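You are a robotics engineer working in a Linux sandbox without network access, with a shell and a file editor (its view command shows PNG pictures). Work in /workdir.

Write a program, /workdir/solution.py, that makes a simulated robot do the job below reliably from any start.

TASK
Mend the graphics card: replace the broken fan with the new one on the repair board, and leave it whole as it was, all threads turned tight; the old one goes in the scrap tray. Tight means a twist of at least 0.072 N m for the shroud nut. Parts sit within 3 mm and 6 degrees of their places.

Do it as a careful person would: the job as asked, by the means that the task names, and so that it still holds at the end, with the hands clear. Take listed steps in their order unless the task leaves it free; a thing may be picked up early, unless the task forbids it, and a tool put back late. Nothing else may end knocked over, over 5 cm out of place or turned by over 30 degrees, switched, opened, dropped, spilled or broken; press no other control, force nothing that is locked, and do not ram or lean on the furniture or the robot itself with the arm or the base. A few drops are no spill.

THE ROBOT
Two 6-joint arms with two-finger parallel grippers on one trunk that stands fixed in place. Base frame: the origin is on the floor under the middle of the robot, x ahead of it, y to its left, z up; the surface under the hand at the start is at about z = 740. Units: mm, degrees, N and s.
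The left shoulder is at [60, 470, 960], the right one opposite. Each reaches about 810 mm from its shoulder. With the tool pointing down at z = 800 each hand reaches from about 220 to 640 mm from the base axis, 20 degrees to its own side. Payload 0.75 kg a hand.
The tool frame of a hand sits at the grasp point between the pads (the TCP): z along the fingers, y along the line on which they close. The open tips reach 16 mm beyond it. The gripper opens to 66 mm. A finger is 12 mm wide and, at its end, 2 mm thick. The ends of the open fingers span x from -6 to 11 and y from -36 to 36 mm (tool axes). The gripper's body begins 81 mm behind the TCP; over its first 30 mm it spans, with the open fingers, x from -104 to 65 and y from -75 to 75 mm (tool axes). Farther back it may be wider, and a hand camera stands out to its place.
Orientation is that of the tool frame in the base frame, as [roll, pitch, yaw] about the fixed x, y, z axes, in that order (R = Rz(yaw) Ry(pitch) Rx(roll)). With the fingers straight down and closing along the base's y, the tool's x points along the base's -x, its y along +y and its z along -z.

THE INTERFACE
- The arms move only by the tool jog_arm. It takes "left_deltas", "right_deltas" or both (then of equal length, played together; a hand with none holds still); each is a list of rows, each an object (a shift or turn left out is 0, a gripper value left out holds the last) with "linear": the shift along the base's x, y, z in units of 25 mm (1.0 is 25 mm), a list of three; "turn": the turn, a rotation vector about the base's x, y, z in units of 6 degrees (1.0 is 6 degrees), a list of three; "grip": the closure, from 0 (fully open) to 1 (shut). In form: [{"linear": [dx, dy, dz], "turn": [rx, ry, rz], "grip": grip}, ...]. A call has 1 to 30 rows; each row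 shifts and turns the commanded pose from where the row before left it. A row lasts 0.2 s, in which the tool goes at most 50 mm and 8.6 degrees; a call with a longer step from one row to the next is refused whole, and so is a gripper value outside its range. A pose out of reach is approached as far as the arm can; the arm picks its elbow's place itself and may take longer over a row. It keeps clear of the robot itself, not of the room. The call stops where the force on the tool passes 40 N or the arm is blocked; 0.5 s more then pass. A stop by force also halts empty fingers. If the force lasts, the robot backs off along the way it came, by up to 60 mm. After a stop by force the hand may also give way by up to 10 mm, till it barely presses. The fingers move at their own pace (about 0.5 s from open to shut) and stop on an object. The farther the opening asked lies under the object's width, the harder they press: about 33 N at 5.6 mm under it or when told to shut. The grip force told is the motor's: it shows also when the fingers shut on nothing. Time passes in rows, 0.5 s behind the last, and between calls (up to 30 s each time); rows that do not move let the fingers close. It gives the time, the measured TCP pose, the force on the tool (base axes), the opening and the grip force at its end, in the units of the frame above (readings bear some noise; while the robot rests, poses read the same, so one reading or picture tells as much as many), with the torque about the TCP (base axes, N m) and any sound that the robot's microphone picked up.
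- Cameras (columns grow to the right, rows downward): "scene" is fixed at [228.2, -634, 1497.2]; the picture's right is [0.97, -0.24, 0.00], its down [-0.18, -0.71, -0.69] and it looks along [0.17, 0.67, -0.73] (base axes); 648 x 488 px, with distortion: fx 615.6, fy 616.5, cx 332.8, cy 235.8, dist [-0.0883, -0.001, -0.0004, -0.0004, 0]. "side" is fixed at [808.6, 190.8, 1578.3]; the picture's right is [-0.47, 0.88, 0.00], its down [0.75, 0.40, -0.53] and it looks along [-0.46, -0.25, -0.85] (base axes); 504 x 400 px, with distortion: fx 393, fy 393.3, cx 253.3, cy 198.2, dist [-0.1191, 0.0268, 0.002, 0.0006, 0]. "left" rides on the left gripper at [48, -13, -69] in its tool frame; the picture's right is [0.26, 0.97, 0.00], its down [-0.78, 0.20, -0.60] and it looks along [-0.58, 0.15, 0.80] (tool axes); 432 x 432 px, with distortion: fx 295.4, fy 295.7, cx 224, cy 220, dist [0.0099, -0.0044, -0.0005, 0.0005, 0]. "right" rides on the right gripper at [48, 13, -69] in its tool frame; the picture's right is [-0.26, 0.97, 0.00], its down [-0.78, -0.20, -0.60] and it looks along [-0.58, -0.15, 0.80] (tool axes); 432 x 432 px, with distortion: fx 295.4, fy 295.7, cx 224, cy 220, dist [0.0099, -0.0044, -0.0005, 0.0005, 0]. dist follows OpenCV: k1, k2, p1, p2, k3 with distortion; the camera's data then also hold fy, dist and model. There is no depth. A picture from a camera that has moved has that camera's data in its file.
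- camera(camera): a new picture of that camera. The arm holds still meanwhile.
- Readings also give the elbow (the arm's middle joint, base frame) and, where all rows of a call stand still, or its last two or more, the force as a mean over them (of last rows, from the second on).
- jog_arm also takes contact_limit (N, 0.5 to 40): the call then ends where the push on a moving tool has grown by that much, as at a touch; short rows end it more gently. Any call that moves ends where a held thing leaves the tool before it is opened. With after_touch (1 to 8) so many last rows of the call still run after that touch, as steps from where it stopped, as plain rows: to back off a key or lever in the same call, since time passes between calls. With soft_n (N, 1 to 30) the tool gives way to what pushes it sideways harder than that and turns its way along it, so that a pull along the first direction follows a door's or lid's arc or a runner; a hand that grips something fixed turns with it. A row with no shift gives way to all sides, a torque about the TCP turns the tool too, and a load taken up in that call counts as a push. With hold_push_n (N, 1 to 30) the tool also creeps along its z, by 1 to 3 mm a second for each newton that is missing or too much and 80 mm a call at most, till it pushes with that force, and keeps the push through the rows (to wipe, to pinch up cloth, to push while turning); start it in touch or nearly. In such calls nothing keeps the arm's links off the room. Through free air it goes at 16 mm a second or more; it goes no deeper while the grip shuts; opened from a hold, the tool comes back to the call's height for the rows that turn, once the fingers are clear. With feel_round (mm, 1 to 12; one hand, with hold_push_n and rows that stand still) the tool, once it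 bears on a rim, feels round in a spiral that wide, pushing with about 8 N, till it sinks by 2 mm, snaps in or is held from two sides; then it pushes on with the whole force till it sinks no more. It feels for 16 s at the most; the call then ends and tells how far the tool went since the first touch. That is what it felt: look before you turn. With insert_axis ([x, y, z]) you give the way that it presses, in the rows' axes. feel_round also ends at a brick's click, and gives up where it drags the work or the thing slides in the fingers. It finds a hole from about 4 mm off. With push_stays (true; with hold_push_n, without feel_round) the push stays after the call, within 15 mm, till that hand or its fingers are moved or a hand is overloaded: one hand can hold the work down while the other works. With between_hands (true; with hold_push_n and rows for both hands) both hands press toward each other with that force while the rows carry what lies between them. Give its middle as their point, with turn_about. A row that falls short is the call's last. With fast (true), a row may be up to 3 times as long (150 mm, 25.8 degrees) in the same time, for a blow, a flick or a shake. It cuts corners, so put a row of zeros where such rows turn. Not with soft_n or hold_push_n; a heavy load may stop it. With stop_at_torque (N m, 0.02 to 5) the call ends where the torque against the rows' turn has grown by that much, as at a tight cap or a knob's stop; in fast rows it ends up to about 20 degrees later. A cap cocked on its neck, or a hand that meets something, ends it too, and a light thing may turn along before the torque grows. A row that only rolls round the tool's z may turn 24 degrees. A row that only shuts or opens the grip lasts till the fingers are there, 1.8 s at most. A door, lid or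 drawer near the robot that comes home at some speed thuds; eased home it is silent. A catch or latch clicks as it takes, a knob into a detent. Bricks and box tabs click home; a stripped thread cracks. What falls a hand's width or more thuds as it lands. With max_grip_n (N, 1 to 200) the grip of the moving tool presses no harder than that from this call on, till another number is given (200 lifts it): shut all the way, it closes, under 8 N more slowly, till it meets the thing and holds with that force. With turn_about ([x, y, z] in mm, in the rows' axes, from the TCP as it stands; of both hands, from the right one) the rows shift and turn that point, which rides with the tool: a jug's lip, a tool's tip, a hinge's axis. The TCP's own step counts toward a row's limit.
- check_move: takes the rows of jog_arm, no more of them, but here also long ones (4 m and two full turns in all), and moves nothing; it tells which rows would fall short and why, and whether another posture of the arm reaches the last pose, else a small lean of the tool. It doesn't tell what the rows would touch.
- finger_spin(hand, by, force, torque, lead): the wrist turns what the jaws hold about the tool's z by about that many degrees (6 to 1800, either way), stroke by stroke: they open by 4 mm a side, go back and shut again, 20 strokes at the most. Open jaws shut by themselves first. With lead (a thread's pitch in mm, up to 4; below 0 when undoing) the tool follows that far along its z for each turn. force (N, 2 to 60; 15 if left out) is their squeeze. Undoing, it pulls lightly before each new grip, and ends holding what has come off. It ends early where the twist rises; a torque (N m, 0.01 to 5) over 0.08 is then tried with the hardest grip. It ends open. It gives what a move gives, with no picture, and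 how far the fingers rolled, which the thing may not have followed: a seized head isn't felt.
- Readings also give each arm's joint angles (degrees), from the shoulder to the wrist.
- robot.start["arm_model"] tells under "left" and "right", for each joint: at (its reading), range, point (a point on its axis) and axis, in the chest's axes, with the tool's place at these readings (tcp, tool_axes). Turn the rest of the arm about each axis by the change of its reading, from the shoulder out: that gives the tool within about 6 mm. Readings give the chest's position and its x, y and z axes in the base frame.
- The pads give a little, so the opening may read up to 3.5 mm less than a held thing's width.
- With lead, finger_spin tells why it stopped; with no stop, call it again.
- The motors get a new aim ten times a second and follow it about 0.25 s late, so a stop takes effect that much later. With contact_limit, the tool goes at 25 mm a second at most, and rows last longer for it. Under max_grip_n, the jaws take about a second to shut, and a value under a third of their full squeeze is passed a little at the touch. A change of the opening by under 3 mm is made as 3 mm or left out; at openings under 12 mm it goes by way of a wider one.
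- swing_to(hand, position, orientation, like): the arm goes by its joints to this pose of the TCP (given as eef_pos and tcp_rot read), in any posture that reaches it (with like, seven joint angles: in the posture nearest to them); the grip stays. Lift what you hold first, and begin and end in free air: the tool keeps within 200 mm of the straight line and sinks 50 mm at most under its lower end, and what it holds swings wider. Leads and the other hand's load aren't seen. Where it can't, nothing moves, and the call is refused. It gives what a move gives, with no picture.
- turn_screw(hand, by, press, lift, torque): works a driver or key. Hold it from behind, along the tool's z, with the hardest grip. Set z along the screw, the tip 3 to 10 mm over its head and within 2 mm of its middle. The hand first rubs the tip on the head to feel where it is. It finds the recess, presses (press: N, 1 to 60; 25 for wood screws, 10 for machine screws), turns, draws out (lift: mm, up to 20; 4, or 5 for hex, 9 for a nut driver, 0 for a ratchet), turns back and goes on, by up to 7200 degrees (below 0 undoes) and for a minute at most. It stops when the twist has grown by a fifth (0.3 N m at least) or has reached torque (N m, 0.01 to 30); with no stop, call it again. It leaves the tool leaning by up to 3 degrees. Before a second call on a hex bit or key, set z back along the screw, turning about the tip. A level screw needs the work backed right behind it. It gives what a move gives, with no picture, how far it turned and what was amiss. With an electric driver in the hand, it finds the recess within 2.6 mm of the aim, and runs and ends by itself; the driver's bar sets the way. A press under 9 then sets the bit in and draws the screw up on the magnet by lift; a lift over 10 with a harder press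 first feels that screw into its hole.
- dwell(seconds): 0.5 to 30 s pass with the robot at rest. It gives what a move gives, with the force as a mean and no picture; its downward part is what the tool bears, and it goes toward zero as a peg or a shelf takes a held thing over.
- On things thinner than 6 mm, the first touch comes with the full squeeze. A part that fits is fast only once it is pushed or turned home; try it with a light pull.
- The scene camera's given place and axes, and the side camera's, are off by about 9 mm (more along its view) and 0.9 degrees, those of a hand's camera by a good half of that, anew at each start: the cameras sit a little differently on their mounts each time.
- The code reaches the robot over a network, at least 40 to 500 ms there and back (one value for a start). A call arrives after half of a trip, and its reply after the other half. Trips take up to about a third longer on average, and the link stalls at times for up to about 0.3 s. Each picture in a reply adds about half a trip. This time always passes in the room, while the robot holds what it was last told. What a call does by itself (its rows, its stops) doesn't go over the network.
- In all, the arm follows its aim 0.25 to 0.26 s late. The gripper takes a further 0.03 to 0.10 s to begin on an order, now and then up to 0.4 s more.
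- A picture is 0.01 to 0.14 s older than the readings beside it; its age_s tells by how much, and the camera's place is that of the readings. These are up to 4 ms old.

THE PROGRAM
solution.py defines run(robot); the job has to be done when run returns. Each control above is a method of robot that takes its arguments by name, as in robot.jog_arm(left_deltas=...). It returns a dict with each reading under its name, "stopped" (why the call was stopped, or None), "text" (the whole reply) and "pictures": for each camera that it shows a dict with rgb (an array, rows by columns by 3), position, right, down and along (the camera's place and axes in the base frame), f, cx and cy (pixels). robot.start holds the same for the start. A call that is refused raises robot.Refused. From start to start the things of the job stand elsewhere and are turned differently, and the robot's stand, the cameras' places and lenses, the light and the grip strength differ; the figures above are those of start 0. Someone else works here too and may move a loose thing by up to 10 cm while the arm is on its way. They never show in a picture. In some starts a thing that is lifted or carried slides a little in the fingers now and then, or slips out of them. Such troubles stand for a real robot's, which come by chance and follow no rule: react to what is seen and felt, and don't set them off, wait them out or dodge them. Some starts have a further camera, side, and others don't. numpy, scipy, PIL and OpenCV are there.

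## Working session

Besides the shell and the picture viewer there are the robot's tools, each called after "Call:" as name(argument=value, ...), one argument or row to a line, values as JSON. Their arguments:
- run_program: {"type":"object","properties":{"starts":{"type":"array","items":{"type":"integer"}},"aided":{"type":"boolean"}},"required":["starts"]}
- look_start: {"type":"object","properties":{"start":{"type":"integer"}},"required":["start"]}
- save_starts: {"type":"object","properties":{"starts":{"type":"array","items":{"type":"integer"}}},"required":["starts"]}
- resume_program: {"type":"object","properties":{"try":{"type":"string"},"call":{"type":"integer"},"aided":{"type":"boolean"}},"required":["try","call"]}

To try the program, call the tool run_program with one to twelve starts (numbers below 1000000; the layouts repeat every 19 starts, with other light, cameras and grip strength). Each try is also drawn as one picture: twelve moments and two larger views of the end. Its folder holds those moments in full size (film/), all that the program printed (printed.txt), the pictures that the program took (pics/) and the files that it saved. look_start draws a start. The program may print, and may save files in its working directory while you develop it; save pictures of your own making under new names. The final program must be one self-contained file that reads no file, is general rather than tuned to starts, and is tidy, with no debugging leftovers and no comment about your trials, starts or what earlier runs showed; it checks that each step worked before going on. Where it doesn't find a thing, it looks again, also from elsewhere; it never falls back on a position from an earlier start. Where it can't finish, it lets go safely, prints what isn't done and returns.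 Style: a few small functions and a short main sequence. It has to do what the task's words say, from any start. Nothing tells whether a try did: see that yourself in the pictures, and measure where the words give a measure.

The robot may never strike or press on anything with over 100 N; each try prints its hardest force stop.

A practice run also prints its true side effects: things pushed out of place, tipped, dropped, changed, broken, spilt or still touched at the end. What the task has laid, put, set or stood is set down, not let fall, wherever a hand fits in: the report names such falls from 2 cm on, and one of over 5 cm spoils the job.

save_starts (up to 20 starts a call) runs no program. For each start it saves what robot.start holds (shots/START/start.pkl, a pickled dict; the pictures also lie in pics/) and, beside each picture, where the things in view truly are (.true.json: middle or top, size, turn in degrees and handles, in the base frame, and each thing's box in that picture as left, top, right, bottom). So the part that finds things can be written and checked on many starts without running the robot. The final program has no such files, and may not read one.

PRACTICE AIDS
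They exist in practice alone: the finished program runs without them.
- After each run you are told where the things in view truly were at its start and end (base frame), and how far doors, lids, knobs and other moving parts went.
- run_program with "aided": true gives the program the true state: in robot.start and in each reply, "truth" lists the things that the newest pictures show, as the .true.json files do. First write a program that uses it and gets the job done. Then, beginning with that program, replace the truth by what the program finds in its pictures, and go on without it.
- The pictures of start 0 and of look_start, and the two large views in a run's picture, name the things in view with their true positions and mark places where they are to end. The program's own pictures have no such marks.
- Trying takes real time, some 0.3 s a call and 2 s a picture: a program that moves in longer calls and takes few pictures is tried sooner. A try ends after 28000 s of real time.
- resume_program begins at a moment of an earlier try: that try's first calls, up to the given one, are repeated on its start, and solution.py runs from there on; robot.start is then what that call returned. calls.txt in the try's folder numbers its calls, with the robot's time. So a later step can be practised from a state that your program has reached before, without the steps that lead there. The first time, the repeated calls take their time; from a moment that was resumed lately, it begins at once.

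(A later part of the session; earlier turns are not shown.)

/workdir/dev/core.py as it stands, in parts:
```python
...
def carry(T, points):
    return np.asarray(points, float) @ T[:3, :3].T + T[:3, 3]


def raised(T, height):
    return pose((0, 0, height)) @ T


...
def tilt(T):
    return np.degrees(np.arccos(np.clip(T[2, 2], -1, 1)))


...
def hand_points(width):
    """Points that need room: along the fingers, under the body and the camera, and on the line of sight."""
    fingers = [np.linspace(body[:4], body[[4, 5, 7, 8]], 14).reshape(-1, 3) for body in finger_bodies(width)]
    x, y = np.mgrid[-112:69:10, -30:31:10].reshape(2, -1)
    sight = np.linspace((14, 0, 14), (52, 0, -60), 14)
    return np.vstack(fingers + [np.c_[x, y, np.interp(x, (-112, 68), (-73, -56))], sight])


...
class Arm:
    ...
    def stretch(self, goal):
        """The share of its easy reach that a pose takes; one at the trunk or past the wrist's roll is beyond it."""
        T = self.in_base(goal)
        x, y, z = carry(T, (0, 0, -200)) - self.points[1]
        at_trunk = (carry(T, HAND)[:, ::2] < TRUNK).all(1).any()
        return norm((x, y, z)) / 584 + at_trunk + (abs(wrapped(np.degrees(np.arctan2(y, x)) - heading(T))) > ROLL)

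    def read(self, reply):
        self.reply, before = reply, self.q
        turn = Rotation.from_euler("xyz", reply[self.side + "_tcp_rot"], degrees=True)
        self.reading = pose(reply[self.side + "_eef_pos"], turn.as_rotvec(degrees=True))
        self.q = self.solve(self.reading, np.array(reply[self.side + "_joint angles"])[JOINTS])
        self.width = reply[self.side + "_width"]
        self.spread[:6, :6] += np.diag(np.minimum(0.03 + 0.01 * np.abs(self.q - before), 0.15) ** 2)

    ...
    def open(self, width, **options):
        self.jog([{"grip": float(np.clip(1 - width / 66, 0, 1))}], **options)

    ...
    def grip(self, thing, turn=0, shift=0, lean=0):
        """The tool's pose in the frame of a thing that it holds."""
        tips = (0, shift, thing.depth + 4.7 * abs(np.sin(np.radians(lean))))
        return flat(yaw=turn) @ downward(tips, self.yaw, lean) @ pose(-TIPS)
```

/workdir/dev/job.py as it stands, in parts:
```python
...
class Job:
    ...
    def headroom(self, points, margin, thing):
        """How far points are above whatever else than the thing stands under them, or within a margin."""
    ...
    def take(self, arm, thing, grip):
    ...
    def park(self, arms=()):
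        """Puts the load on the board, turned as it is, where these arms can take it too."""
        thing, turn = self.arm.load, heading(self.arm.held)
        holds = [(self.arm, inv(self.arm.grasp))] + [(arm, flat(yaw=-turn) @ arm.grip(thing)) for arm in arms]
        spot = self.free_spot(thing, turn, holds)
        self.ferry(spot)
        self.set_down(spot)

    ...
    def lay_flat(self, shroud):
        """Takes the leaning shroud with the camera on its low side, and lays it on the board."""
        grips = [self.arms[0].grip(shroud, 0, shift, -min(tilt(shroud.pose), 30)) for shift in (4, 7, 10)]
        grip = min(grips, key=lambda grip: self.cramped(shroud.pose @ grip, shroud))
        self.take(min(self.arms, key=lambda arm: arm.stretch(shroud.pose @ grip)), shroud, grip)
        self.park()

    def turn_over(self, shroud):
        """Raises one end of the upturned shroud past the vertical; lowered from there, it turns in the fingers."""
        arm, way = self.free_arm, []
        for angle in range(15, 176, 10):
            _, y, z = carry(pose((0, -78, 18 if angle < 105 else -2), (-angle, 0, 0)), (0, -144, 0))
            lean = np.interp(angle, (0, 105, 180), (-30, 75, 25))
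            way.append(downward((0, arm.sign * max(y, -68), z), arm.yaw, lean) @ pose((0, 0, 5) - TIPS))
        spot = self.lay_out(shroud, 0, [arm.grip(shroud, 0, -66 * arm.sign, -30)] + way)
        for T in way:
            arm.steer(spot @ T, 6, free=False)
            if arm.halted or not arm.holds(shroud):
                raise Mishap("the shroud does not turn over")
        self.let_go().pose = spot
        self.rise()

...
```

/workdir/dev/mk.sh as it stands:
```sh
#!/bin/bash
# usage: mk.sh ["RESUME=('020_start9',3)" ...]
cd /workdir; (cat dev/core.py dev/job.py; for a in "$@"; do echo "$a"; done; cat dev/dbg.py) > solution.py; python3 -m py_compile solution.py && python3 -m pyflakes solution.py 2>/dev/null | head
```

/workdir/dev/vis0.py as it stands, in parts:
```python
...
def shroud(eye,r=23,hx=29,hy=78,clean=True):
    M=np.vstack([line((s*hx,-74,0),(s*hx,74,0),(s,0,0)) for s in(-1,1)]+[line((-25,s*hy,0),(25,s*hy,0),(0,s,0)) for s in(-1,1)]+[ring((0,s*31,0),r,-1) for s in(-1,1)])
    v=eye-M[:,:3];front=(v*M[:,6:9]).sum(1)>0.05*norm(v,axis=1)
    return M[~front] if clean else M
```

```bash
cd /workdir; grep -v "locate" runs/060_start313/log.txt | head -70 | cut -c1-200
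```

```text
STEP 4 take_off shroud # 239 t 437.0 cpu 1
  refit shroud # 242 0.68 by [ 5.01 -2.24 -4.88  2.42 -1.05  3.05] at [107.01  13.76  -4.88] [(445, 35, 754, -88, 180)]
  refit shroud # 242 0.62 by [ 3.06  1.06  0.84 -1.14  0.13 -0.68] at [  93.06 -238.94    0.84] [(445, 35, 754, -88, 180)]
  refit shroud # 242 0.61 by [ 4.3   0.58  0.25  3.05 -0.73  1.5 ] at [  78.3  -203.42   28.25] [(445, 35, 754, -88, 180)]
  refit leaning shroud # 242 0.73 by [  3.1   23.62 -12.71  30.64   0.78  -0.9 ] at [109.21  13.26  -7.97] [(445, 35, 754, -88, 180)]
  refit leaning shroud # 242 0.61 by [ -3.3    6.14 -18.31 -19.64   1.09  -0.82] at [112.63  13.24  -2.52] [(445, 35, 754, -88, 180)]
  refit upturned shroud # 242 1.00 by [ 1.46 -2.99  3.    0.06 -0.79  1.87] at [103.46  13.01   3.  ] [(445, 35, 754, -88, 180)]
  refit upturned shroud # 242 1.00 by [ 12.93  -5.69 -24.51   0.31  -0.4   -1.22] at [103.22  13.04   3.49] [(445, 35, 754, -88, 180)]
  refit upturned shroud # 242 0.65 by [ 10.99  -4.5  -19.76   0.65   2.9    2.15] at [98.99 75.5   8.24] [(445, 35, 754, -88, 180)]
  refit upturned shroud # 244 1.00 by [-1.51  2.44 -1.17  0.29  0.74 -0.01] at [101.88  15.39   1.81] [(445, 35, 754, -88, 180)]
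  spot upturned shroud [105. 195.]
  choose upturned shroud 16 ('left', 0, 0, 0, 'cramped', 0)
  choose upturned shroud 32 ('left', 0, 0, 0, 'cramped', 0)
  refit upturned shroud # 247 1.00 by [ 0.24 -1.24  0.89 -0.16  0.01 -0.16] at [102.16  14.16   2.69] [(445, 35, 754, -88, 180)]
  refit upturned shroud # 251 0.93 by [ 1.34 -0.45  0.09 -0.02 -0.13  0.29] at [103.52  13.75   2.78] [(445, 35, 754, -88, 180)]
  refit upturned shroud # 253 0.88 by [-0.1   0.49 -0.19 -0.08  0.17 -0.08] at [103.4   14.24   2.59] [(445, 35, 754, -88, 180)]
  held  upturned shroud # 256 0.87 by [-0.02 -0.27  0.46  0.01  0.32  0.25] [(446, 35, 755, -88, 180)]
  tips upturned shroud 2.5 sank [-0.28 -0.81  0.42]
  held  upturned shroud # 259 0.99 by [-0.    0.   -0.04  0.01  0.21 -0.01] [(447, 34, 792, -88, 180)]
  held  upturned shroud # 261 0.99 by [-0.    0.03  0.02  0.    0.09  0.  ] [(447, 217, 791, -90, 180)]
  held  upturned shroud # 263 0.86 by [-0.01  0.05  0.1  -0.01  0.09  0.  ] [(448, 216, 761, -90, 180)]
pressed left # 264 load [104.59 195.86   1.93   0.02  -0.19  -0.1 ] roll 55.1 w 57.0 z 766.8 F [-0.6, 0.6, 12.1] 0.08 [(448, 216, 755, -90, 180)]
  refit upturned shroud # 268 0.95 by [ 0.5  -0.41  0.61  0.27  0.   -0.12] at [105.09 195.45   2.55] [(449, 216, 754, -90, 180)]
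  refit upturned shroud # 273 1.00 by [-0.02 -0.49 -0.26 -0.21 -0.02 -0.02] at [105.08 194.96   2.29] [(449, 216, 754, -90, 180)]
  refit upturned shroud # 275 0.91 by [0.33 0.44 0.96 0.07 0.07 0.02] at [105.4  195.4    3.25] [(449, 216, 754, -90, 180)]
  refit upturned shroud # 280 0.73 by [-0.18 -0.18 -0.36 -0.07 -0.08  0.03] at [105.22 195.22   2.89] [(449, 216, 754, -90, 180)]
  held  upturned shroud # 283 0.69 by [ 0.2  -0.02  0.01  0.07 -0.1   0.35] [(449, 216, 755, -90, 180)]
  tips upturned shroud 5.4 sank [ 0.83 -0.79  1.87]
pressed left # 285 load [106.2  187.13  27.48 -15.11  -0.    -0.27] roll 41.8 w 57.0 z 813.0 F [9.2, -10.7, -3.2] 0.04 [(450, 209, 779, -90, 165)]
pressed left # 286 load [106.16 182.38  40.94 -24.95   0.03  -0.75] roll 46.7 w 57.0 z 837.6 F [9.9, -9.7, -3.1] 0.02 [(449, 205, 792, -91, 155)]
pressed left # 287 load [108.44 175.05  54.48 -34.91  -0.21  -0.53] roll 52.9 w 57.0 z 860.7 F [9.5, -7.7, -2.1] -0.04 [(452, 199, 805, -91, 145)]
pressed left # 288 load [108.7  165.51  66.96 -44.93  -0.2   -0.97] roll 61.7 w 57.0 z 880.7 F [9.6, -7.1, -2.0] -0.09 [(452, 190, 818, -91, 135)]
pressed left # 289 load [108.41 154.54  76.19 -54.87   0.01  -0.98] roll 72.3 w 57.0 z 895.0 F [9.1, -6.3, -1.2] -0.12 [(452, 180, 826, -91, 125)]
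pressed left # 290 load [109.26 145.15  85.23 -64.74  -0.19  -1.36] roll 85.3 w 57.0 z 906.6 F [9.5, -5.7, -2.3] -0.15 [(453, 171, 835, -93, 115)]
pressed left # 291 load [109.   133.4   91.42 -74.7   -0.16  -1.63] roll 99.5 w 57.0 z 912.8 F [7.9, -3.4, -3.2] 0.13 [(453, 160, 840, -95, 105)]
pressed left # 292 load [108.05 121.22  94.51 -84.69  -0.11  -1.56] roll 113.5 w 57.0 z 913.5 F [0.4, -1.2, 1.8] 0.09 [(451, 148, 842, -100, 95)]
pressed left # 293 load [107.49 111.47  96.94 -94.68   0.04  -1.29] roll 125.9 w 57.0 z 911.4 F [0.5, -1.0, 2.4] 0.09 [(451, 138, 844, 97, 85)]
pressed left # 294 load [ 107.97  122.03   76.66 -105.15   -0.09   -1.35] roll 140.8 w 57.0 z 884.4 F [1.9, 0.1, 3.2] 0.04 [(451, 149, 823, 92, 75)]
pressed left # 295 load [109.18 153.38  70.68 -98.99  -0.13  -1.52] roll 137.1 w 57.0 z 882.5 F [6.7, -1.9, -3.2] -0.09 [(453, 167, 821, 92, 70)]
pressed left # 296 load [111.54 183.58  60.57 -92.38  -0.81  -0.82] roll 133.2 w 57.0 z 876.0 F [4.9, 1.4, 2.9] -0.21 [(454, 182, 818, 89, 63)]
pressed left # 297 load [110.52 214.88  34.3  -85.24  -0.44  -0.76] roll 131.0 w 57.2 z 852.6 F [1.7, 1.3, 2.3] -0.08 [(452, 188, 807, 88, 46)]
pressed left # 298 load [109.45 237.48  14.83 -78.7   -0.06  -0.91] roll 127.7 w 57.2 z 834.8 F [-0.2, 1.7, 3.5] -0.1 [(450, 195, 798, 88, 35)]
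pressed left # 299 load [106.94 257.47  -8.4  -71.91   0.29  -0.65] roll 123.9 w 57.2 z 812.3 F [-2.9, 1.5, 3.1] 0.03 [(449, 200, 786, 88, 24)]
pressed left # 300 load [108.43 272.94 -30.51 -65.31   0.08  -1.15] roll 119.8 w 57.0 z 789.9 F [-7.3, 1.8, 3.8] -0.06 [(450, 204, 774, 89, 14)]
pressed left # 301 load [109.34 284.96 -51.97 -58.54  -0.06  -0.71] roll 112.8 w 57.2 z 767.1 F [-4.9, 3.1, 3.1] -0.05 [(452, 206, 762, 89, 5)]
  refit shroud # 310 1.00 by [-0.02  0.91  0.91  0.07 -0.04 -0.17] at [109.99 182.91   0.91] [(453, 205, 754, 89, 0)]
  refit leaning shroud # 310 1.00 by [ 0.89 12.7  -9.48 34.71  0.04 -0.43] at [110.04 182.89   0.95] [(453, 205, 754, 89, 0)]
  refit leaning shroud # 310 0.96 by [ -0.5   13.02 -10.55  31.28  -0.56  -0.72] at [109.62 182.5   -0.11] [(453, 205, 754, 89, 0)]
  refit upturned shroud # 310 0.82 by [ 0.09 -1.93  4.57 -2.74 -0.62 -0.11] at [110.07 180.06   4.57] [(453, 205, 754, 89, 0)]
  refit upturned shroud # 310 0.75 by [  2.2   -9.1  -15.49   0.15   0.56  -0.2 ] at [110.12 182.88  12.51] [(453, 205, 754, 89, 0)]
  refit shroud # 312 1.00 by [-0.47  2.39 -0.13  0.24  0.13 -0.  ] at [109.55 185.3    0.79] [(453, 205, 754, 89, 0)]
real 172 cpu 49.7
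```

```bash
cd /workdir; dev/mk.sh "DROP={'shroud':.1}"
```

```text
(no output)
```

Call:
run_program(
  starts=[291,292,293,294,295,296,297,298,299,312,313,314],
  aided=true,
)

```text
start 291: the program ran to its end; ended at 700 s after 389 calls; force stops 0; side effects: none; picture: runs/061_start291/film.png
truly, at the start (base frame, mm): fan shroud middle [393.0, -78.0, 783.0], turned -90.0 degrees; fan middle [419.0, 149.0, 754.0], turned 145.0 degrees; fan middle [393.0, -109.0, 780.0], turned -90.0 degrees; shroud nut middle [393.0, -9.0, 799.0], turned -90.0 degrees; shroud nut middle [393.0, -147.0, 799.0], turned -90.0 degrees; broken fan middle [393.0, -47.0, 780.0], turned -90.0 degrees; scrap tray top [453.0, -313.0, 752.0], turned -90.0 degrees; graphics card middle [389.0, -77.0, 777.0], turned -90.0 degrees; repair board middle [413.0, -78.0, 752.0], turned -90.0 degrees; scrap tray middle [453.0, -313.0, 760.0], turned -90.0 degrees; graphics card leaflet middle [730.0, 15.0, 873.0], turned -104.0 degrees
truly, at the end (base frame, mm): fan shroud middle [372.0, -79.0, 784.0], turned -90.0 degrees; fan middle [419.0, 149.0, 754.0], turned 145.0 degrees; fan middle [394.0, -110.0, 780.0], turned -90.0 degrees; shroud nut middle [468.0, -53.0, 758.0], turned -109.0 degrees; shroud nut middle [392.0, -203.0, 758.0], turned -105.0 degrees; broken fan middle [394.0, -47.0, 780.0], turned -90.0 degrees; scrap tray top [453.0, -313.0, 752.0], turned -90.0 degrees; scrap tray middle [453.0, -313.0, 760.0], turned -90.0 degrees; graphics card middle [389.0, -77.0, 777.0], turned -90.0 degrees; repair board middle [413.0, -78.0, 752.0], turned -90.0 degrees; graphics card leaflet middle [730.0, 15.0, 873.0], turned -104.0 degrees
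DROPPED shroud at [-11.46  -0.09  67.16] [(372, -79, 784, -90, 32)] # 262
dropped # 262
the right arm does not get to its aim # 279
the right arm does not get to its aim # 296
the right arm does not get to its aim # 314
the right arm does not get to its aim # 331
the right arm does not get to its aim # 348
the right arm does not get to its aim # 367
the right arm does not get to its aim # 385
not done: take off shroud # 385
not done: scrap broken fan # 388
not done: install new fan # 388
not done: install shroud # 388
not done: install left nut # 388
not done: install right nut # 388
not done: fasten right nut # 388
not done: fasten left nut # 388

start 292: the program ran to its end; ended at 1310 s after 683 calls; force stops 0; side effects: none; picture: runs/061_start292/film.png
truly, at the start (base frame, mm): fan shroud middle [393.0, 72.0, 783.0], turned -90.0 degrees; fan middle [348.0, 295.0, 754.0], turned -71.0 degrees; fan middle [393.0, 41.0, 780.0], turned -90.0 degrees; shroud nut middle [393.0, 141.0, 799.0], turned -90.0 degrees; shroud nut middle [393.0, 3.0, 799.0], turned -90.0 degrees; broken fan middle [393.0, 103.0, 780.0], turned -90.0 degrees; scrap tray top [453.0, -163.0, 752.0], turned -90.0 degrees; scrap tray middle [453.0, -163.0, 760.0], turned -90.0 degrees; graphics card middle [389.0, 73.0, 777.0], turned -90.0 degrees; repair board middle [413.0, 72.0, 752.0], turned -90.0 degrees; graphics card leaflet middle [723.0, 119.0, 873.0], turned -78.0 degrees
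truly, at the end (base frame, mm): fan shroud middle [392.0, 72.0, 783.0], turned -90.0 degrees; fan middle [392.0, 104.0, 780.0], turned -90.0 degrees; fan middle [392.0, 42.0, 780.0], turned -90.0 degrees; shroud nut middle [392.0, 142.0, 799.0], turned 155.0 degrees; shroud nut middle [392.0, 4.0, 799.0], turned -178.0 degrees; broken fan middle [453.0, -162.0, 758.0], turned -90.0 degrees; scrap tray top [453.0, -163.0, 752.0], turned -90.0 degrees; scrap tray middle [453.0, -163.0, 760.0], turned -90.0 degrees; graphics card middle [388.0, 74.0, 777.0], turned -90.0 degrees; repair board middle [413.0, 72.0, 752.0], turned -90.0 degrees; yellow plug middle [562.0, -627.0, 745.0], turned -90.0 degrees
DROPPED shroud at [37.17 37.35 66.76] [(432, 108, 773, -90, 44)] # 259
dropped # 259

start 293: the program ran to its end; ended at 706 s after 382 calls; force stops 0; side effects: none; picture: runs/061_start293/film.png
truly, at the start (base frame, mm): fan shroud middle [343.0, -128.0, 783.0], turned -90.0 degrees; fan middle [292.0, 160.0, 754.0], turned -15.0 degrees; fan middle [343.0, -159.0, 780.0], turned -90.0 degrees; shroud nut middle [343.0, -59.0, 799.0], turned -90.0 degrees; shroud nut middle [343.0, -197.0, 799.0], turned -90.0 degrees; broken fan middle [343.0, -97.0, 780.0], turned -90.0 degrees; scrap tray top [403.0, -363.0, 752.0], turned -90.0 degrees; graphics card middle [339.0, -127.0, 777.0], turned -90.0 degrees; repair board middle [363.0, -128.0, 752.0], turned -90.0 degrees; scrap tray middle [403.0, -363.0, 760.0], turned -90.0 degrees; graphics card leaflet middle [683.0, -17.0, 873.0], turned -90.0 degrees
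truly, at the end (base frame, mm): fan shroud middle [365.0, -128.0, 784.0], turned -90.0 degrees; fan middle [292.0, 160.0, 754.0], turned -15.0 degrees; fan middle [344.0, -159.0, 780.0], turned -90.0 degrees; shroud nut middle [344.0, -4.0, 758.0], turned -107.0 degrees; shroud nut middle [344.0, -253.0, 758.0], turned -92.0 degrees; broken fan middle [344.0, -96.0, 780.0], turned -90.0 degrees; scrap tray top [403.0, -363.0, 752.0], turned -90.0 degrees; scrap tray middle [403.0, -363.0, 760.0], turned -90.0 degrees; graphics card middle [340.0, -126.0, 777.0], turned -90.0 degrees; repair board middle [363.0, -128.0, 752.0], turned -90.0 degrees; graphics card leaflet middle [683.0, -17.0, 873.0], turned -90.0 degrees; yellow plug middle [512.0, -827.0, 745.0], turned -90.0 degrees
DROPPED shroud at [ 9.23 -0.06 71.04] [(364, -129, 784, -90, 29)] # 255
dropped # 255
the right arm does not get to its aim # 273
the right arm does not get to its aim # 291
the right arm does not get to its aim # 308
the right arm does not get to its aim # 326
the right arm does not get to its aim # 343
the right arm does not get to its aim # 360
the right arm does not get to its aim # 378
not done: take off shroud # 378
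not done: scrap broken fan # 381
not done: install new fan # 381
not done: install shroud # 381
not done: install left nut # 381
not done: install right nut # 381
not done: fasten right nut # 381
not done: fasten left nut # 381

start 294: the program ran to its end; ended at 1447 s after 721 calls; force stops 0; side effects: none; picture: runs/061_start294/film.png
truly, at the start (base frame, mm): fan shroud middle [343.0, 22.0, 783.0], turned -90.0 degrees; fan middle [365.0, 238.0, 754.0], turned -72.0 degrees; fan middle [343.0, -9.0, 780.0], turned -90.0 degrees; shroud nut middle [343.0, 91.0, 799.0], turned -90.0 degrees; shroud nut middle [343.0, -47.0, 799.0], turned -90.0 degrees; broken fan middle [343.0, 53.0, 780.0], turned -90.0 degrees; scrap tray top [403.0, -213.0, 752.0], turned -90.0 degrees; scrap tray middle [403.0, -213.0, 760.0], turned -90.0 degrees; graphics card middle [339.0, 23.0, 777.0], turned -90.0 degrees; repair board middle [363.0, 22.0, 752.0], turned -90.0 degrees; graphics card leaflet middle [687.0, 28.0, 873.0], turned -81.0 degrees
truly, at the end (base frame, mm): fan shroud middle [344.0, 21.0, 783.0], turned -90.0 degrees; fan middle [344.0, 53.0, 780.0], turned -90.0 degrees; fan middle [343.0, -9.0, 780.0], turned -90.0 degrees; shroud nut middle [344.0, 91.0, 799.0], turned -179.0 degrees; shroud nut middle [343.0, -47.0, 799.0], turned -119.0 degrees; broken fan middle [404.0, -210.0, 758.0], turned -90.0 degrees; scrap tray top [403.0, -213.0, 752.0], turned -90.0 degrees; scrap tray middle [403.0, -213.0, 760.0], turned -90.0 degrees; graphics card middle [339.0, 23.0, 777.0], turned -90.0 degrees; repair board middle [363.0, 22.0, 752.0], turned -90.0 degrees; yellow plug middle [513.0, -677.0, 745.0], turned -90.0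 degrees
DROPPED shroud at [-0.18  0.12 65.35] [(344, 22, 783, -90, 0)] # 257
dropped # 257
DROPPED shroud at [46.01 10.79 69.13] [(392, 33, 773, -92, 44)] # 394
dropped # 394
the shroud is not where it was # 441

start 295: the program ran to its end; ended at 1105 s after 691 calls; force stops 0; side effects: none; picture: runs/061_start295/film.png
truly, at the start (base frame, mm): fan shroud middle [393.0, 22.0, 783.0], turned -90.0 degrees; fan middle [453.0, 255.0, 754.0], turned -89.0 degrees; fan middle [393.0, -9.0, 780.0], turned -90.0 degrees; shroud nut middle [393.0, 91.0, 799.0], turned -90.0 degrees; shroud nut middle [393.0, -47.0, 799.0], turned -90.0 degrees; broken fan middle [393.0, 53.0, 780.0], turned -90.0 degrees; scrap tray top [453.0, -213.0, 752.0], turned -90.0 degrees; scrap tray middle [453.0, -213.0, 760.0], turned -90.0 degrees; graphics card middle [389.0, 23.0, 777.0], turned -90.0 degrees; repair board middle [413.0, 22.0, 752.0], turned -90.0 degrees; graphics card leaflet middle [739.0, -71.0, 873.0], turned -90.0 degrees
truly, at the end (base frame, mm): fan shroud middle [394.0, 21.0, 783.0], turned -90.0 degrees; fan middle [394.0, 52.0, 780.0], turned -90.0 degrees; fan middle [393.0, -10.0, 780.0], turned -90.0 degrees; shroud nut middle [393.0, 91.0, 799.0], turned 162.0 degrees; shroud nut middle [393.0, -47.0, 799.0], turned -125.0 degrees; broken fan middle [455.0, -211.0, 758.0], turned -90.0 degrees; scrap tray top [453.0, -213.0, 752.0], turned -90.0 degrees; scrap tray middle [453.0, -213.0, 760.0], turned -90.0 degrees; graphics card middle [389.0, 23.0, 777.0], turned -90.0 degrees; repair board middle [413.0, 22.0, 752.0], turned -90.0 degrees; graphics card leaflet middle [739.0, -71.0, 873.0], turned -90.0 degrees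; yellow plug middle [562.0, -677.0, 745.0], turned -90.0 degrees
DROPPED shroud at [38.35 31.69 67.37] [(435, 53, 773, -91, 44)] # 254
dropped # 254
DROPPED shroud at [72.6  76.1  56.77] [(466, 97, 754, -92, 0)] # 382
dropped # 382
the shroud is not where it was # 395

start 296: the program ran to its end; ended at 1111 s after 703 calls; force stops 0; side effects: none; picture: runs/061_start296/film.png
truly, at the start (base frame, mm): fan shroud middle [293.0, -28.0, 783.0], turned -90.0 degrees; fan middle [336.0, 174.0, 754.0], turned -84.0 degrees; fan middle [293.0, -59.0, 780.0], turned -90.0 degrees; shroud nut middle [293.0, 41.0, 799.0], turned -90.0 degrees; shroud nut middle [293.0, -97.0, 799.0], turned -90.0 degrees; broken fan middle [293.0, 3.0, 780.0], turned -90.0 degrees; scrap tray top [353.0, -263.0, 752.0], turned -90.0 degrees; graphics card middle [289.0, -27.0, 777.0], turned -90.0 degrees; repair board middle [313.0, -28.0, 752.0], turned -90.0 degrees; scrap tray middle [353.0, -263.0, 760.0], turned -90.0 degrees; graphics card leaflet middle [613.0, -99.0, 873.0], turned -85.0 degrees
truly, at the end (base frame, mm): fan shroud middle [294.0, -28.0, 783.0], turned -90.0 degrees; fan middle [293.0, 2.0, 780.0], turned -90.0 degrees; fan middle [293.0, -59.0, 780.0], turned -90.0 degrees; shroud nut middle [293.0, 41.0, 799.0], turned -171.0 degrees; shroud nut middle [293.0, -97.0, 799.0], turned -129.0 degrees; broken fan middle [355.0, -262.0, 758.0], turned -91.0 degrees; scrap tray top [353.0, -263.0, 752.0], turned -90.0 degrees; scrap tray middle [353.0, -263.0, 760.0], turned -90.0 degrees; graphics card middle [289.0, -27.0, 777.0], turned -90.0 degrees; repair board middle [313.0, -28.0, 752.0], turned -90.0 degrees; graphics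 card leaflet middle [613.0, -99.0, 873.0], turned -85.0 degrees; yellow plug middle [463.0, -727.0, 745.0], turned -90.0 degrees
DROPPED shroud at [64.28 -3.21 61.6 ] [(387, -31, 762, -88, 14)] # 254
dropped # 254
DROPPED shroud at [ 47.12 -16.09  68.03] [(345, -42, 784, -88, 19)] # 382
dropped # 382

start 297: the program ran to its end; ended at 1208 s after 671 calls; force stops 0; side effects: none; picture: runs/061_start297/film.png
truly, at the start (base frame, mm): fan shroud middle [393.0, -28.0, 783.0], turned -90.0 degrees; fan middle [330.0, 203.0, 754.0], turned 46.0 degrees; fan middle [393.0, -59.0, 780.0], turned -90.0 degrees; shroud nut middle [393.0, 41.0, 799.0], turned -90.0 degrees; shroud nut middle [393.0, -97.0, 799.0], turned -90.0 degrees; broken fan middle [393.0, 3.0, 780.0], turned -90.0 degrees; scrap tray top [453.0, -263.0, 752.0], turned -90.0 degrees; graphics card middle [389.0, -27.0, 777.0], turned -90.0 degrees; repair board middle [413.0, -28.0, 752.0], turned -90.0 degrees; scrap tray middle [453.0, -263.0, 760.0], turned -90.0 degrees
truly, at the end (base frame, mm): fan shroud middle [394.0, -28.0, 783.0], turned -90.0 degrees; fan middle [394.0, 3.0, 780.0], turned 90.0 degrees; fan middle [394.0, -59.0, 780.0], turned -90.0 degrees; shroud nut middle [393.0, 41.0, 799.0], turned 174.0 degrees; shroud nut middle [393.0, -97.0, 799.0], turned -117.0 degrees; broken fan middle [455.0, -262.0, 758.0], turned -90.0 degrees; scrap tray top [453.0, -263.0, 752.0], turned -90.0 degrees; scrap tray middle [453.0, -263.0, 760.0], turned -90.0 degrees; graphics card middle [389.0, -27.0, 777.0], turned -90.0 degrees; repair board middle [413.0, -28.0, 752.0], turned -90.0 degrees; yellow plug middle [562.0, -727.0, 745.0], turned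 -90.0 degrees; graphics card leaflet middle [725.0, 27.0, 873.0], turned -86.0 degrees
DROPPED shroud at [ 64.29 -47.5   58.18] [(462, -75, 763, -91, 17)] # 250
dropped # 250
DROPPED shroud at [ 80.7  -34.44  48.42] [(473, -63, 754, -90, 0)] # 384
dropped # 384

start 298: the program ran to its end; ended at 1114 s after 682 calls; force stops 0; side effects: none; picture: runs/061_start298/film.png
truly, at the start (base frame, mm): fan shroud middle [393.0, -78.0, 783.0], turned -90.0 degrees; fan middle [460.0, 139.0, 754.0], turned 105.0 degrees; fan middle [393.0, -109.0, 780.0], turned -90.0 degrees; shroud nut middle [393.0, -9.0, 799.0], turned -90.0 degrees; shroud nut middle [393.0, -147.0, 799.0], turned -90.0 degrees; broken fan middle [393.0, -47.0, 780.0], turned -90.0 degrees; scrap tray top [453.0, -313.0, 752.0], turned -90.0 degrees; graphics card middle [389.0, -77.0, 777.0], turned -90.0 degrees; scrap tray middle [453.0, -313.0, 760.0], turned -90.0 degrees; repair board middle [413.0, -78.0, 752.0], turned -90.0 degrees; graphics card leaflet middle [741.0, -127.0, 873.0], turned -95.0 degrees
truly, at the end (base frame, mm): fan shroud middle [393.0, -78.0, 783.0], turned -90.0 degrees; fan middle [393.0, -47.0, 780.0], turned 90.0 degrees; fan middle [392.0, -109.0, 780.0], turned -90.0 degrees; shroud nut middle [393.0, -9.0, 799.0], turned -107.0 degrees; shroud nut middle [393.0, -147.0, 799.0], turned -92.0 degrees; broken fan middle [453.0, -314.0, 758.0], turned -90.0 degrees; scrap tray top [453.0, -313.0, 752.0], turned -90.0 degrees; scrap tray middle [453.0, -313.0, 760.0], turned -90.0 degrees; graphics card middle [389.0, -77.0, 777.0], turned -90.0 degrees; repair board middle [413.0, -78.0, 752.0], turned -90.0 degrees; yellow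 plug middle [563.0, -777.0, 745.0], turned -90.0 degrees
DROPPED shroud at [-41.4    2.78  68.17] [(352, -77, 773, -90, 44)] # 255
dropped # 255
DROPPED shroud at [ -85.34 -100.28   43.38] [(315, -178, 754, -91, 0)] # 390
dropped # 390

start 299: the program ran to its end; ended at 725 s after 392 calls; force stops 0; side effects: none; picture: runs/061_start299/film.png
truly, at the start (base frame, mm): fan shroud middle [393.0, 22.0, 783.0], turned -90.0 degrees; fan middle [312.0, 219.0, 754.0], turned -142.0 degrees; fan middle [393.0, -9.0, 780.0], turned -90.0 degrees; shroud nut middle [393.0, 91.0, 799.0], turned -90.0 degrees; shroud nut middle [393.0, -47.0, 799.0], turned -90.0 degrees; broken fan middle [393.0, 53.0, 780.0], turned -90.0 degrees; scrap tray top [453.0, -213.0, 752.0], turned -90.0 degrees; scrap tray middle [453.0, -213.0, 760.0], turned -90.0 degrees; graphics card middle [389.0, 23.0, 777.0], turned -90.0 degrees; repair board middle [413.0, 22.0, 752.0], turned -90.0 degrees; graphics card leaflet middle [711.0, 21.0, 873.0], turned -87.0 degrees
truly, at the end (base frame, mm): fan shroud middle [415.0, 23.0, 784.0], turned -90.0 degrees; fan middle [312.0, 219.0, 754.0], turned -142.0 degrees; fan middle [394.0, -9.0, 780.0], turned -90.0 degrees; shroud nut middle [392.0, 147.0, 758.0], turned -178.0 degrees; shroud nut middle [394.0, -101.0, 758.0], turned -105.0 degrees; broken fan middle [393.0, 54.0, 780.0], turned -90.0 degrees; scrap tray top [453.0, -213.0, 752.0], turned -90.0 degrees; scrap tray middle [453.0, -213.0, 760.0], turned -90.0 degrees; graphics card middle [389.0, 23.0, 777.0], turned -90.0 degrees; repair board middle [413.0, 22.0, 752.0], turned -90.0 degrees; yellow plug middle [562.0, -677.0, 745.0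], turned -90.0 degrees
DROPPED shroud at [ 3.32  0.52 66.99] [(415, 23, 784, -90, 24)] # 262
dropped # 262
the left arm does not get to its aim # 283
the left arm does not get to its aim # 300
the left arm does not get to its aim # 318
the left arm does not get to its aim # 335
the left arm does not get to its aim # 354
the left arm does not get to its aim # 371
the left arm does not get to its aim # 388
not done: take off shroud # 388
not done: scrap broken fan # 391
not done: install new fan # 391
not done: install shroud # 391
not done: install left nut # 391
not done: install right nut # 391
not done: fasten right nut # 391
not done: fasten left nut # 391

start 312: the program ran to its end; ended at 831 s after 490 calls; force stops 0; side effects: none; picture: runs/061_start312/film.png
truly, at the start (base frame, mm): fan shroud middle [343.0, -128.0, 783.0], turned -90.0 degrees; fan middle [292.0, 160.0, 754.0], turned -15.0 degrees; fan middle [343.0, -159.0, 780.0], turned -90.0 degrees; shroud nut middle [343.0, -59.0, 799.0], turned -90.0 degrees; shroud nut middle [343.0, -197.0, 799.0], turned -90.0 degrees; broken fan middle [343.0, -97.0, 780.0], turned -90.0 degrees; scrap tray top [403.0, -363.0, 752.0], turned -90.0 degrees; graphics card middle [339.0, -127.0, 777.0], turned -90.0 degrees; repair board middle [363.0, -128.0, 752.0], turned -90.0 degrees; scrap tray middle [403.0, -363.0, 760.0], turned -90.0 degrees; graphics card leaflet middle [683.0, -17.0, 873.0], turned -90.0 degrees
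truly, at the end (base frame, mm): fan shroud middle [365.0, -126.0, 784.0], turned -90.0 degrees; fan middle [344.0, -96.0, 780.0], turned 0.0 degrees; fan middle [344.0, -158.0, 780.0], turned -90.0 degrees; shroud nut middle [343.0, -2.0, 758.0], turned -109.0 degrees; shroud nut middle [344.0, -253.0, 758.0], turned -94.0 degrees; broken fan middle [404.0, -364.0, 758.0], turned -90.0 degrees; scrap tray top [403.0, -363.0, 752.0], turned -90.0 degrees; scrap tray middle [403.0, -363.0, 760.0], turned -90.0 degrees; graphics card middle [339.0, -127.0, 777.0], turned -90.0 degrees; repair board middle [363.0, -128.0, 752.0], turned -90.0 degrees; graphics card leaflet middle [683.0, -17.0, 873.0], turned -90.0 degrees; yellow plug middle [512.0, -827.0, 745.0], turned -90.0 degrees
DROPPED shroud at [17.5   1.07 69.54] [(364, -128, 784, -90, 26)] # 365
dropped # 365
the right arm does not get to its aim # 383
the right arm does not get to its aim # 400
the right arm does not get to its aim # 417
the right arm does not get to its aim # 434
the right arm does not get to its aim # 452
the right arm does not get to its aim # 469
the right arm does not get to its aim # 486
not done: install shroud # 486
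not done: install left nut # 489
not done: install right nut # 489
not done: fasten right nut # 489
not done: fasten left nut # 489

start 313: the program ran to its end; ended at 1205 s after 686 calls; force stops 0; side effects: none; picture: runs/061_start313/film.png
truly, at the start (base frame, mm): fan shroud middle [343.0, 22.0, 783.0], turned -90.0 degrees; fan middle [365.0, 238.0, 754.0], turned -73.0 degrees; fan middle [343.0, -9.0, 780.0], turned -90.0 degrees; shroud nut middle [343.0, 91.0, 799.0], turned -90.0 degrees; shroud nut middle [343.0, -47.0, 799.0], turned -90.0 degrees; broken fan middle [343.0, 53.0, 780.0], turned -90.0 degrees; scrap tray top [403.0, -213.0, 752.0], turned -90.0 degrees; graphics card middle [339.0, 23.0, 777.0], turned -90.0 degrees; scrap tray middle [403.0, -213.0, 760.0], turned -90.0 degrees; repair board middle [363.0, 22.0, 752.0], turned -90.0 degrees; graphics card leaflet middle [687.0, 28.0, 873.0], turned -81.0 degrees
truly, at the end (base frame, mm): fan shroud middle [344.0, 21.0, 783.0], turned -90.0 degrees; fan middle [344.0, 53.0, 780.0], turned -90.0 degrees; fan middle [344.0, -8.0, 780.0], turned -90.0 degrees; shroud nut middle [344.0, 91.0, 799.0], turned -179.0 degrees; shroud nut middle [343.0, -47.0, 799.0], turned -116.0 degrees; broken fan middle [407.0, -212.0, 758.0], turned -90.0 degrees; scrap tray top [403.0, -213.0, 752.0], turned -90.0 degrees; scrap tray middle [403.0, -213.0, 760.0], turned -90.0 degrees; graphics card middle [339.0, 23.0, 777.0], turned -90.0 degrees; repair board middle [363.0, 22.0, 752.0], turned -90.0 degrees
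DROPPED shroud at [83.55 21.8  40.93] [(428, 42, 754, -91, 0)] # 264
dropped # 264
the fingers took the broken fan too high, or too near what lies under it # 291
DROPPED shroud at [71.16 19.57 51.02] [(415, 40, 754, -91, 0)] # 384
dropped # 384

start 314: the program ran to its end; ended at 1061 s after 699 calls; force stops 0; side effects: none; picture: runs/061_start314/film.png
truly, at the start (base frame, mm): fan shroud middle [393.0, 22.0, 783.0], turned -90.0 degrees; fan middle [453.0, 255.0, 754.0], turned -89.0 degrees; fan middle [393.0, -9.0, 780.0], turned -90.0 degrees; shroud nut middle [393.0, 91.0, 799.0], turned -90.0 degrees; shroud nut middle [393.0, -47.0, 799.0], turned -90.0 degrees; broken fan middle [393.0, 53.0, 780.0], turned -90.0 degrees; scrap tray top [453.0, -213.0, 752.0], turned -90.0 degrees; graphics card middle [389.0, 23.0, 777.0], turned -90.0 degrees; repair board middle [413.0, 22.0, 752.0], turned -90.0 degrees; scrap tray middle [453.0, -213.0, 760.0], turned -90.0 degrees; graphics card leaflet middle [739.0, -71.0, 873.0], turned -90.0 degrees
truly, at the end (base frame, mm): fan shroud middle [394.0, 21.0, 783.0], turned 90.0 degrees; fan middle [393.0, 53.0, 780.0], turned -90.0 degrees; fan middle [393.0, -9.0, 780.0], turned -90.0 degrees; shroud nut middle [393.0, 91.0, 799.0], turned 160.0 degrees; shroud nut middle [393.0, -47.0, 799.0], turned -117.0 degrees; broken fan middle [455.0, -212.0, 758.0], turned -90.0 degrees; scrap tray top [453.0, -213.0, 752.0], turned -90.0 degrees; scrap tray middle [453.0, -213.0, 760.0], turned -90.0 degrees; graphics card middle [389.0, 23.0, 777.0], turned -90.0 degrees; repair board middle [413.0, 22.0, 752.0], turned -90.0 degrees; graphics card leaflet middle [739.0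, -71.0, 873.0], turned -90.0 degrees; yellow plug middle [562.0, -677.0, 745.0], turned -90.0 degrees
DROPPED shroud at [29.61 20.97 70.07] [(480, 42, 754, -90, 180)] # 254
dropped # 254
DROPPED shroud at [-90.76  98.22  39.84] [(303, 119, 754, 91, 0)] # 413
dropped # 413
```

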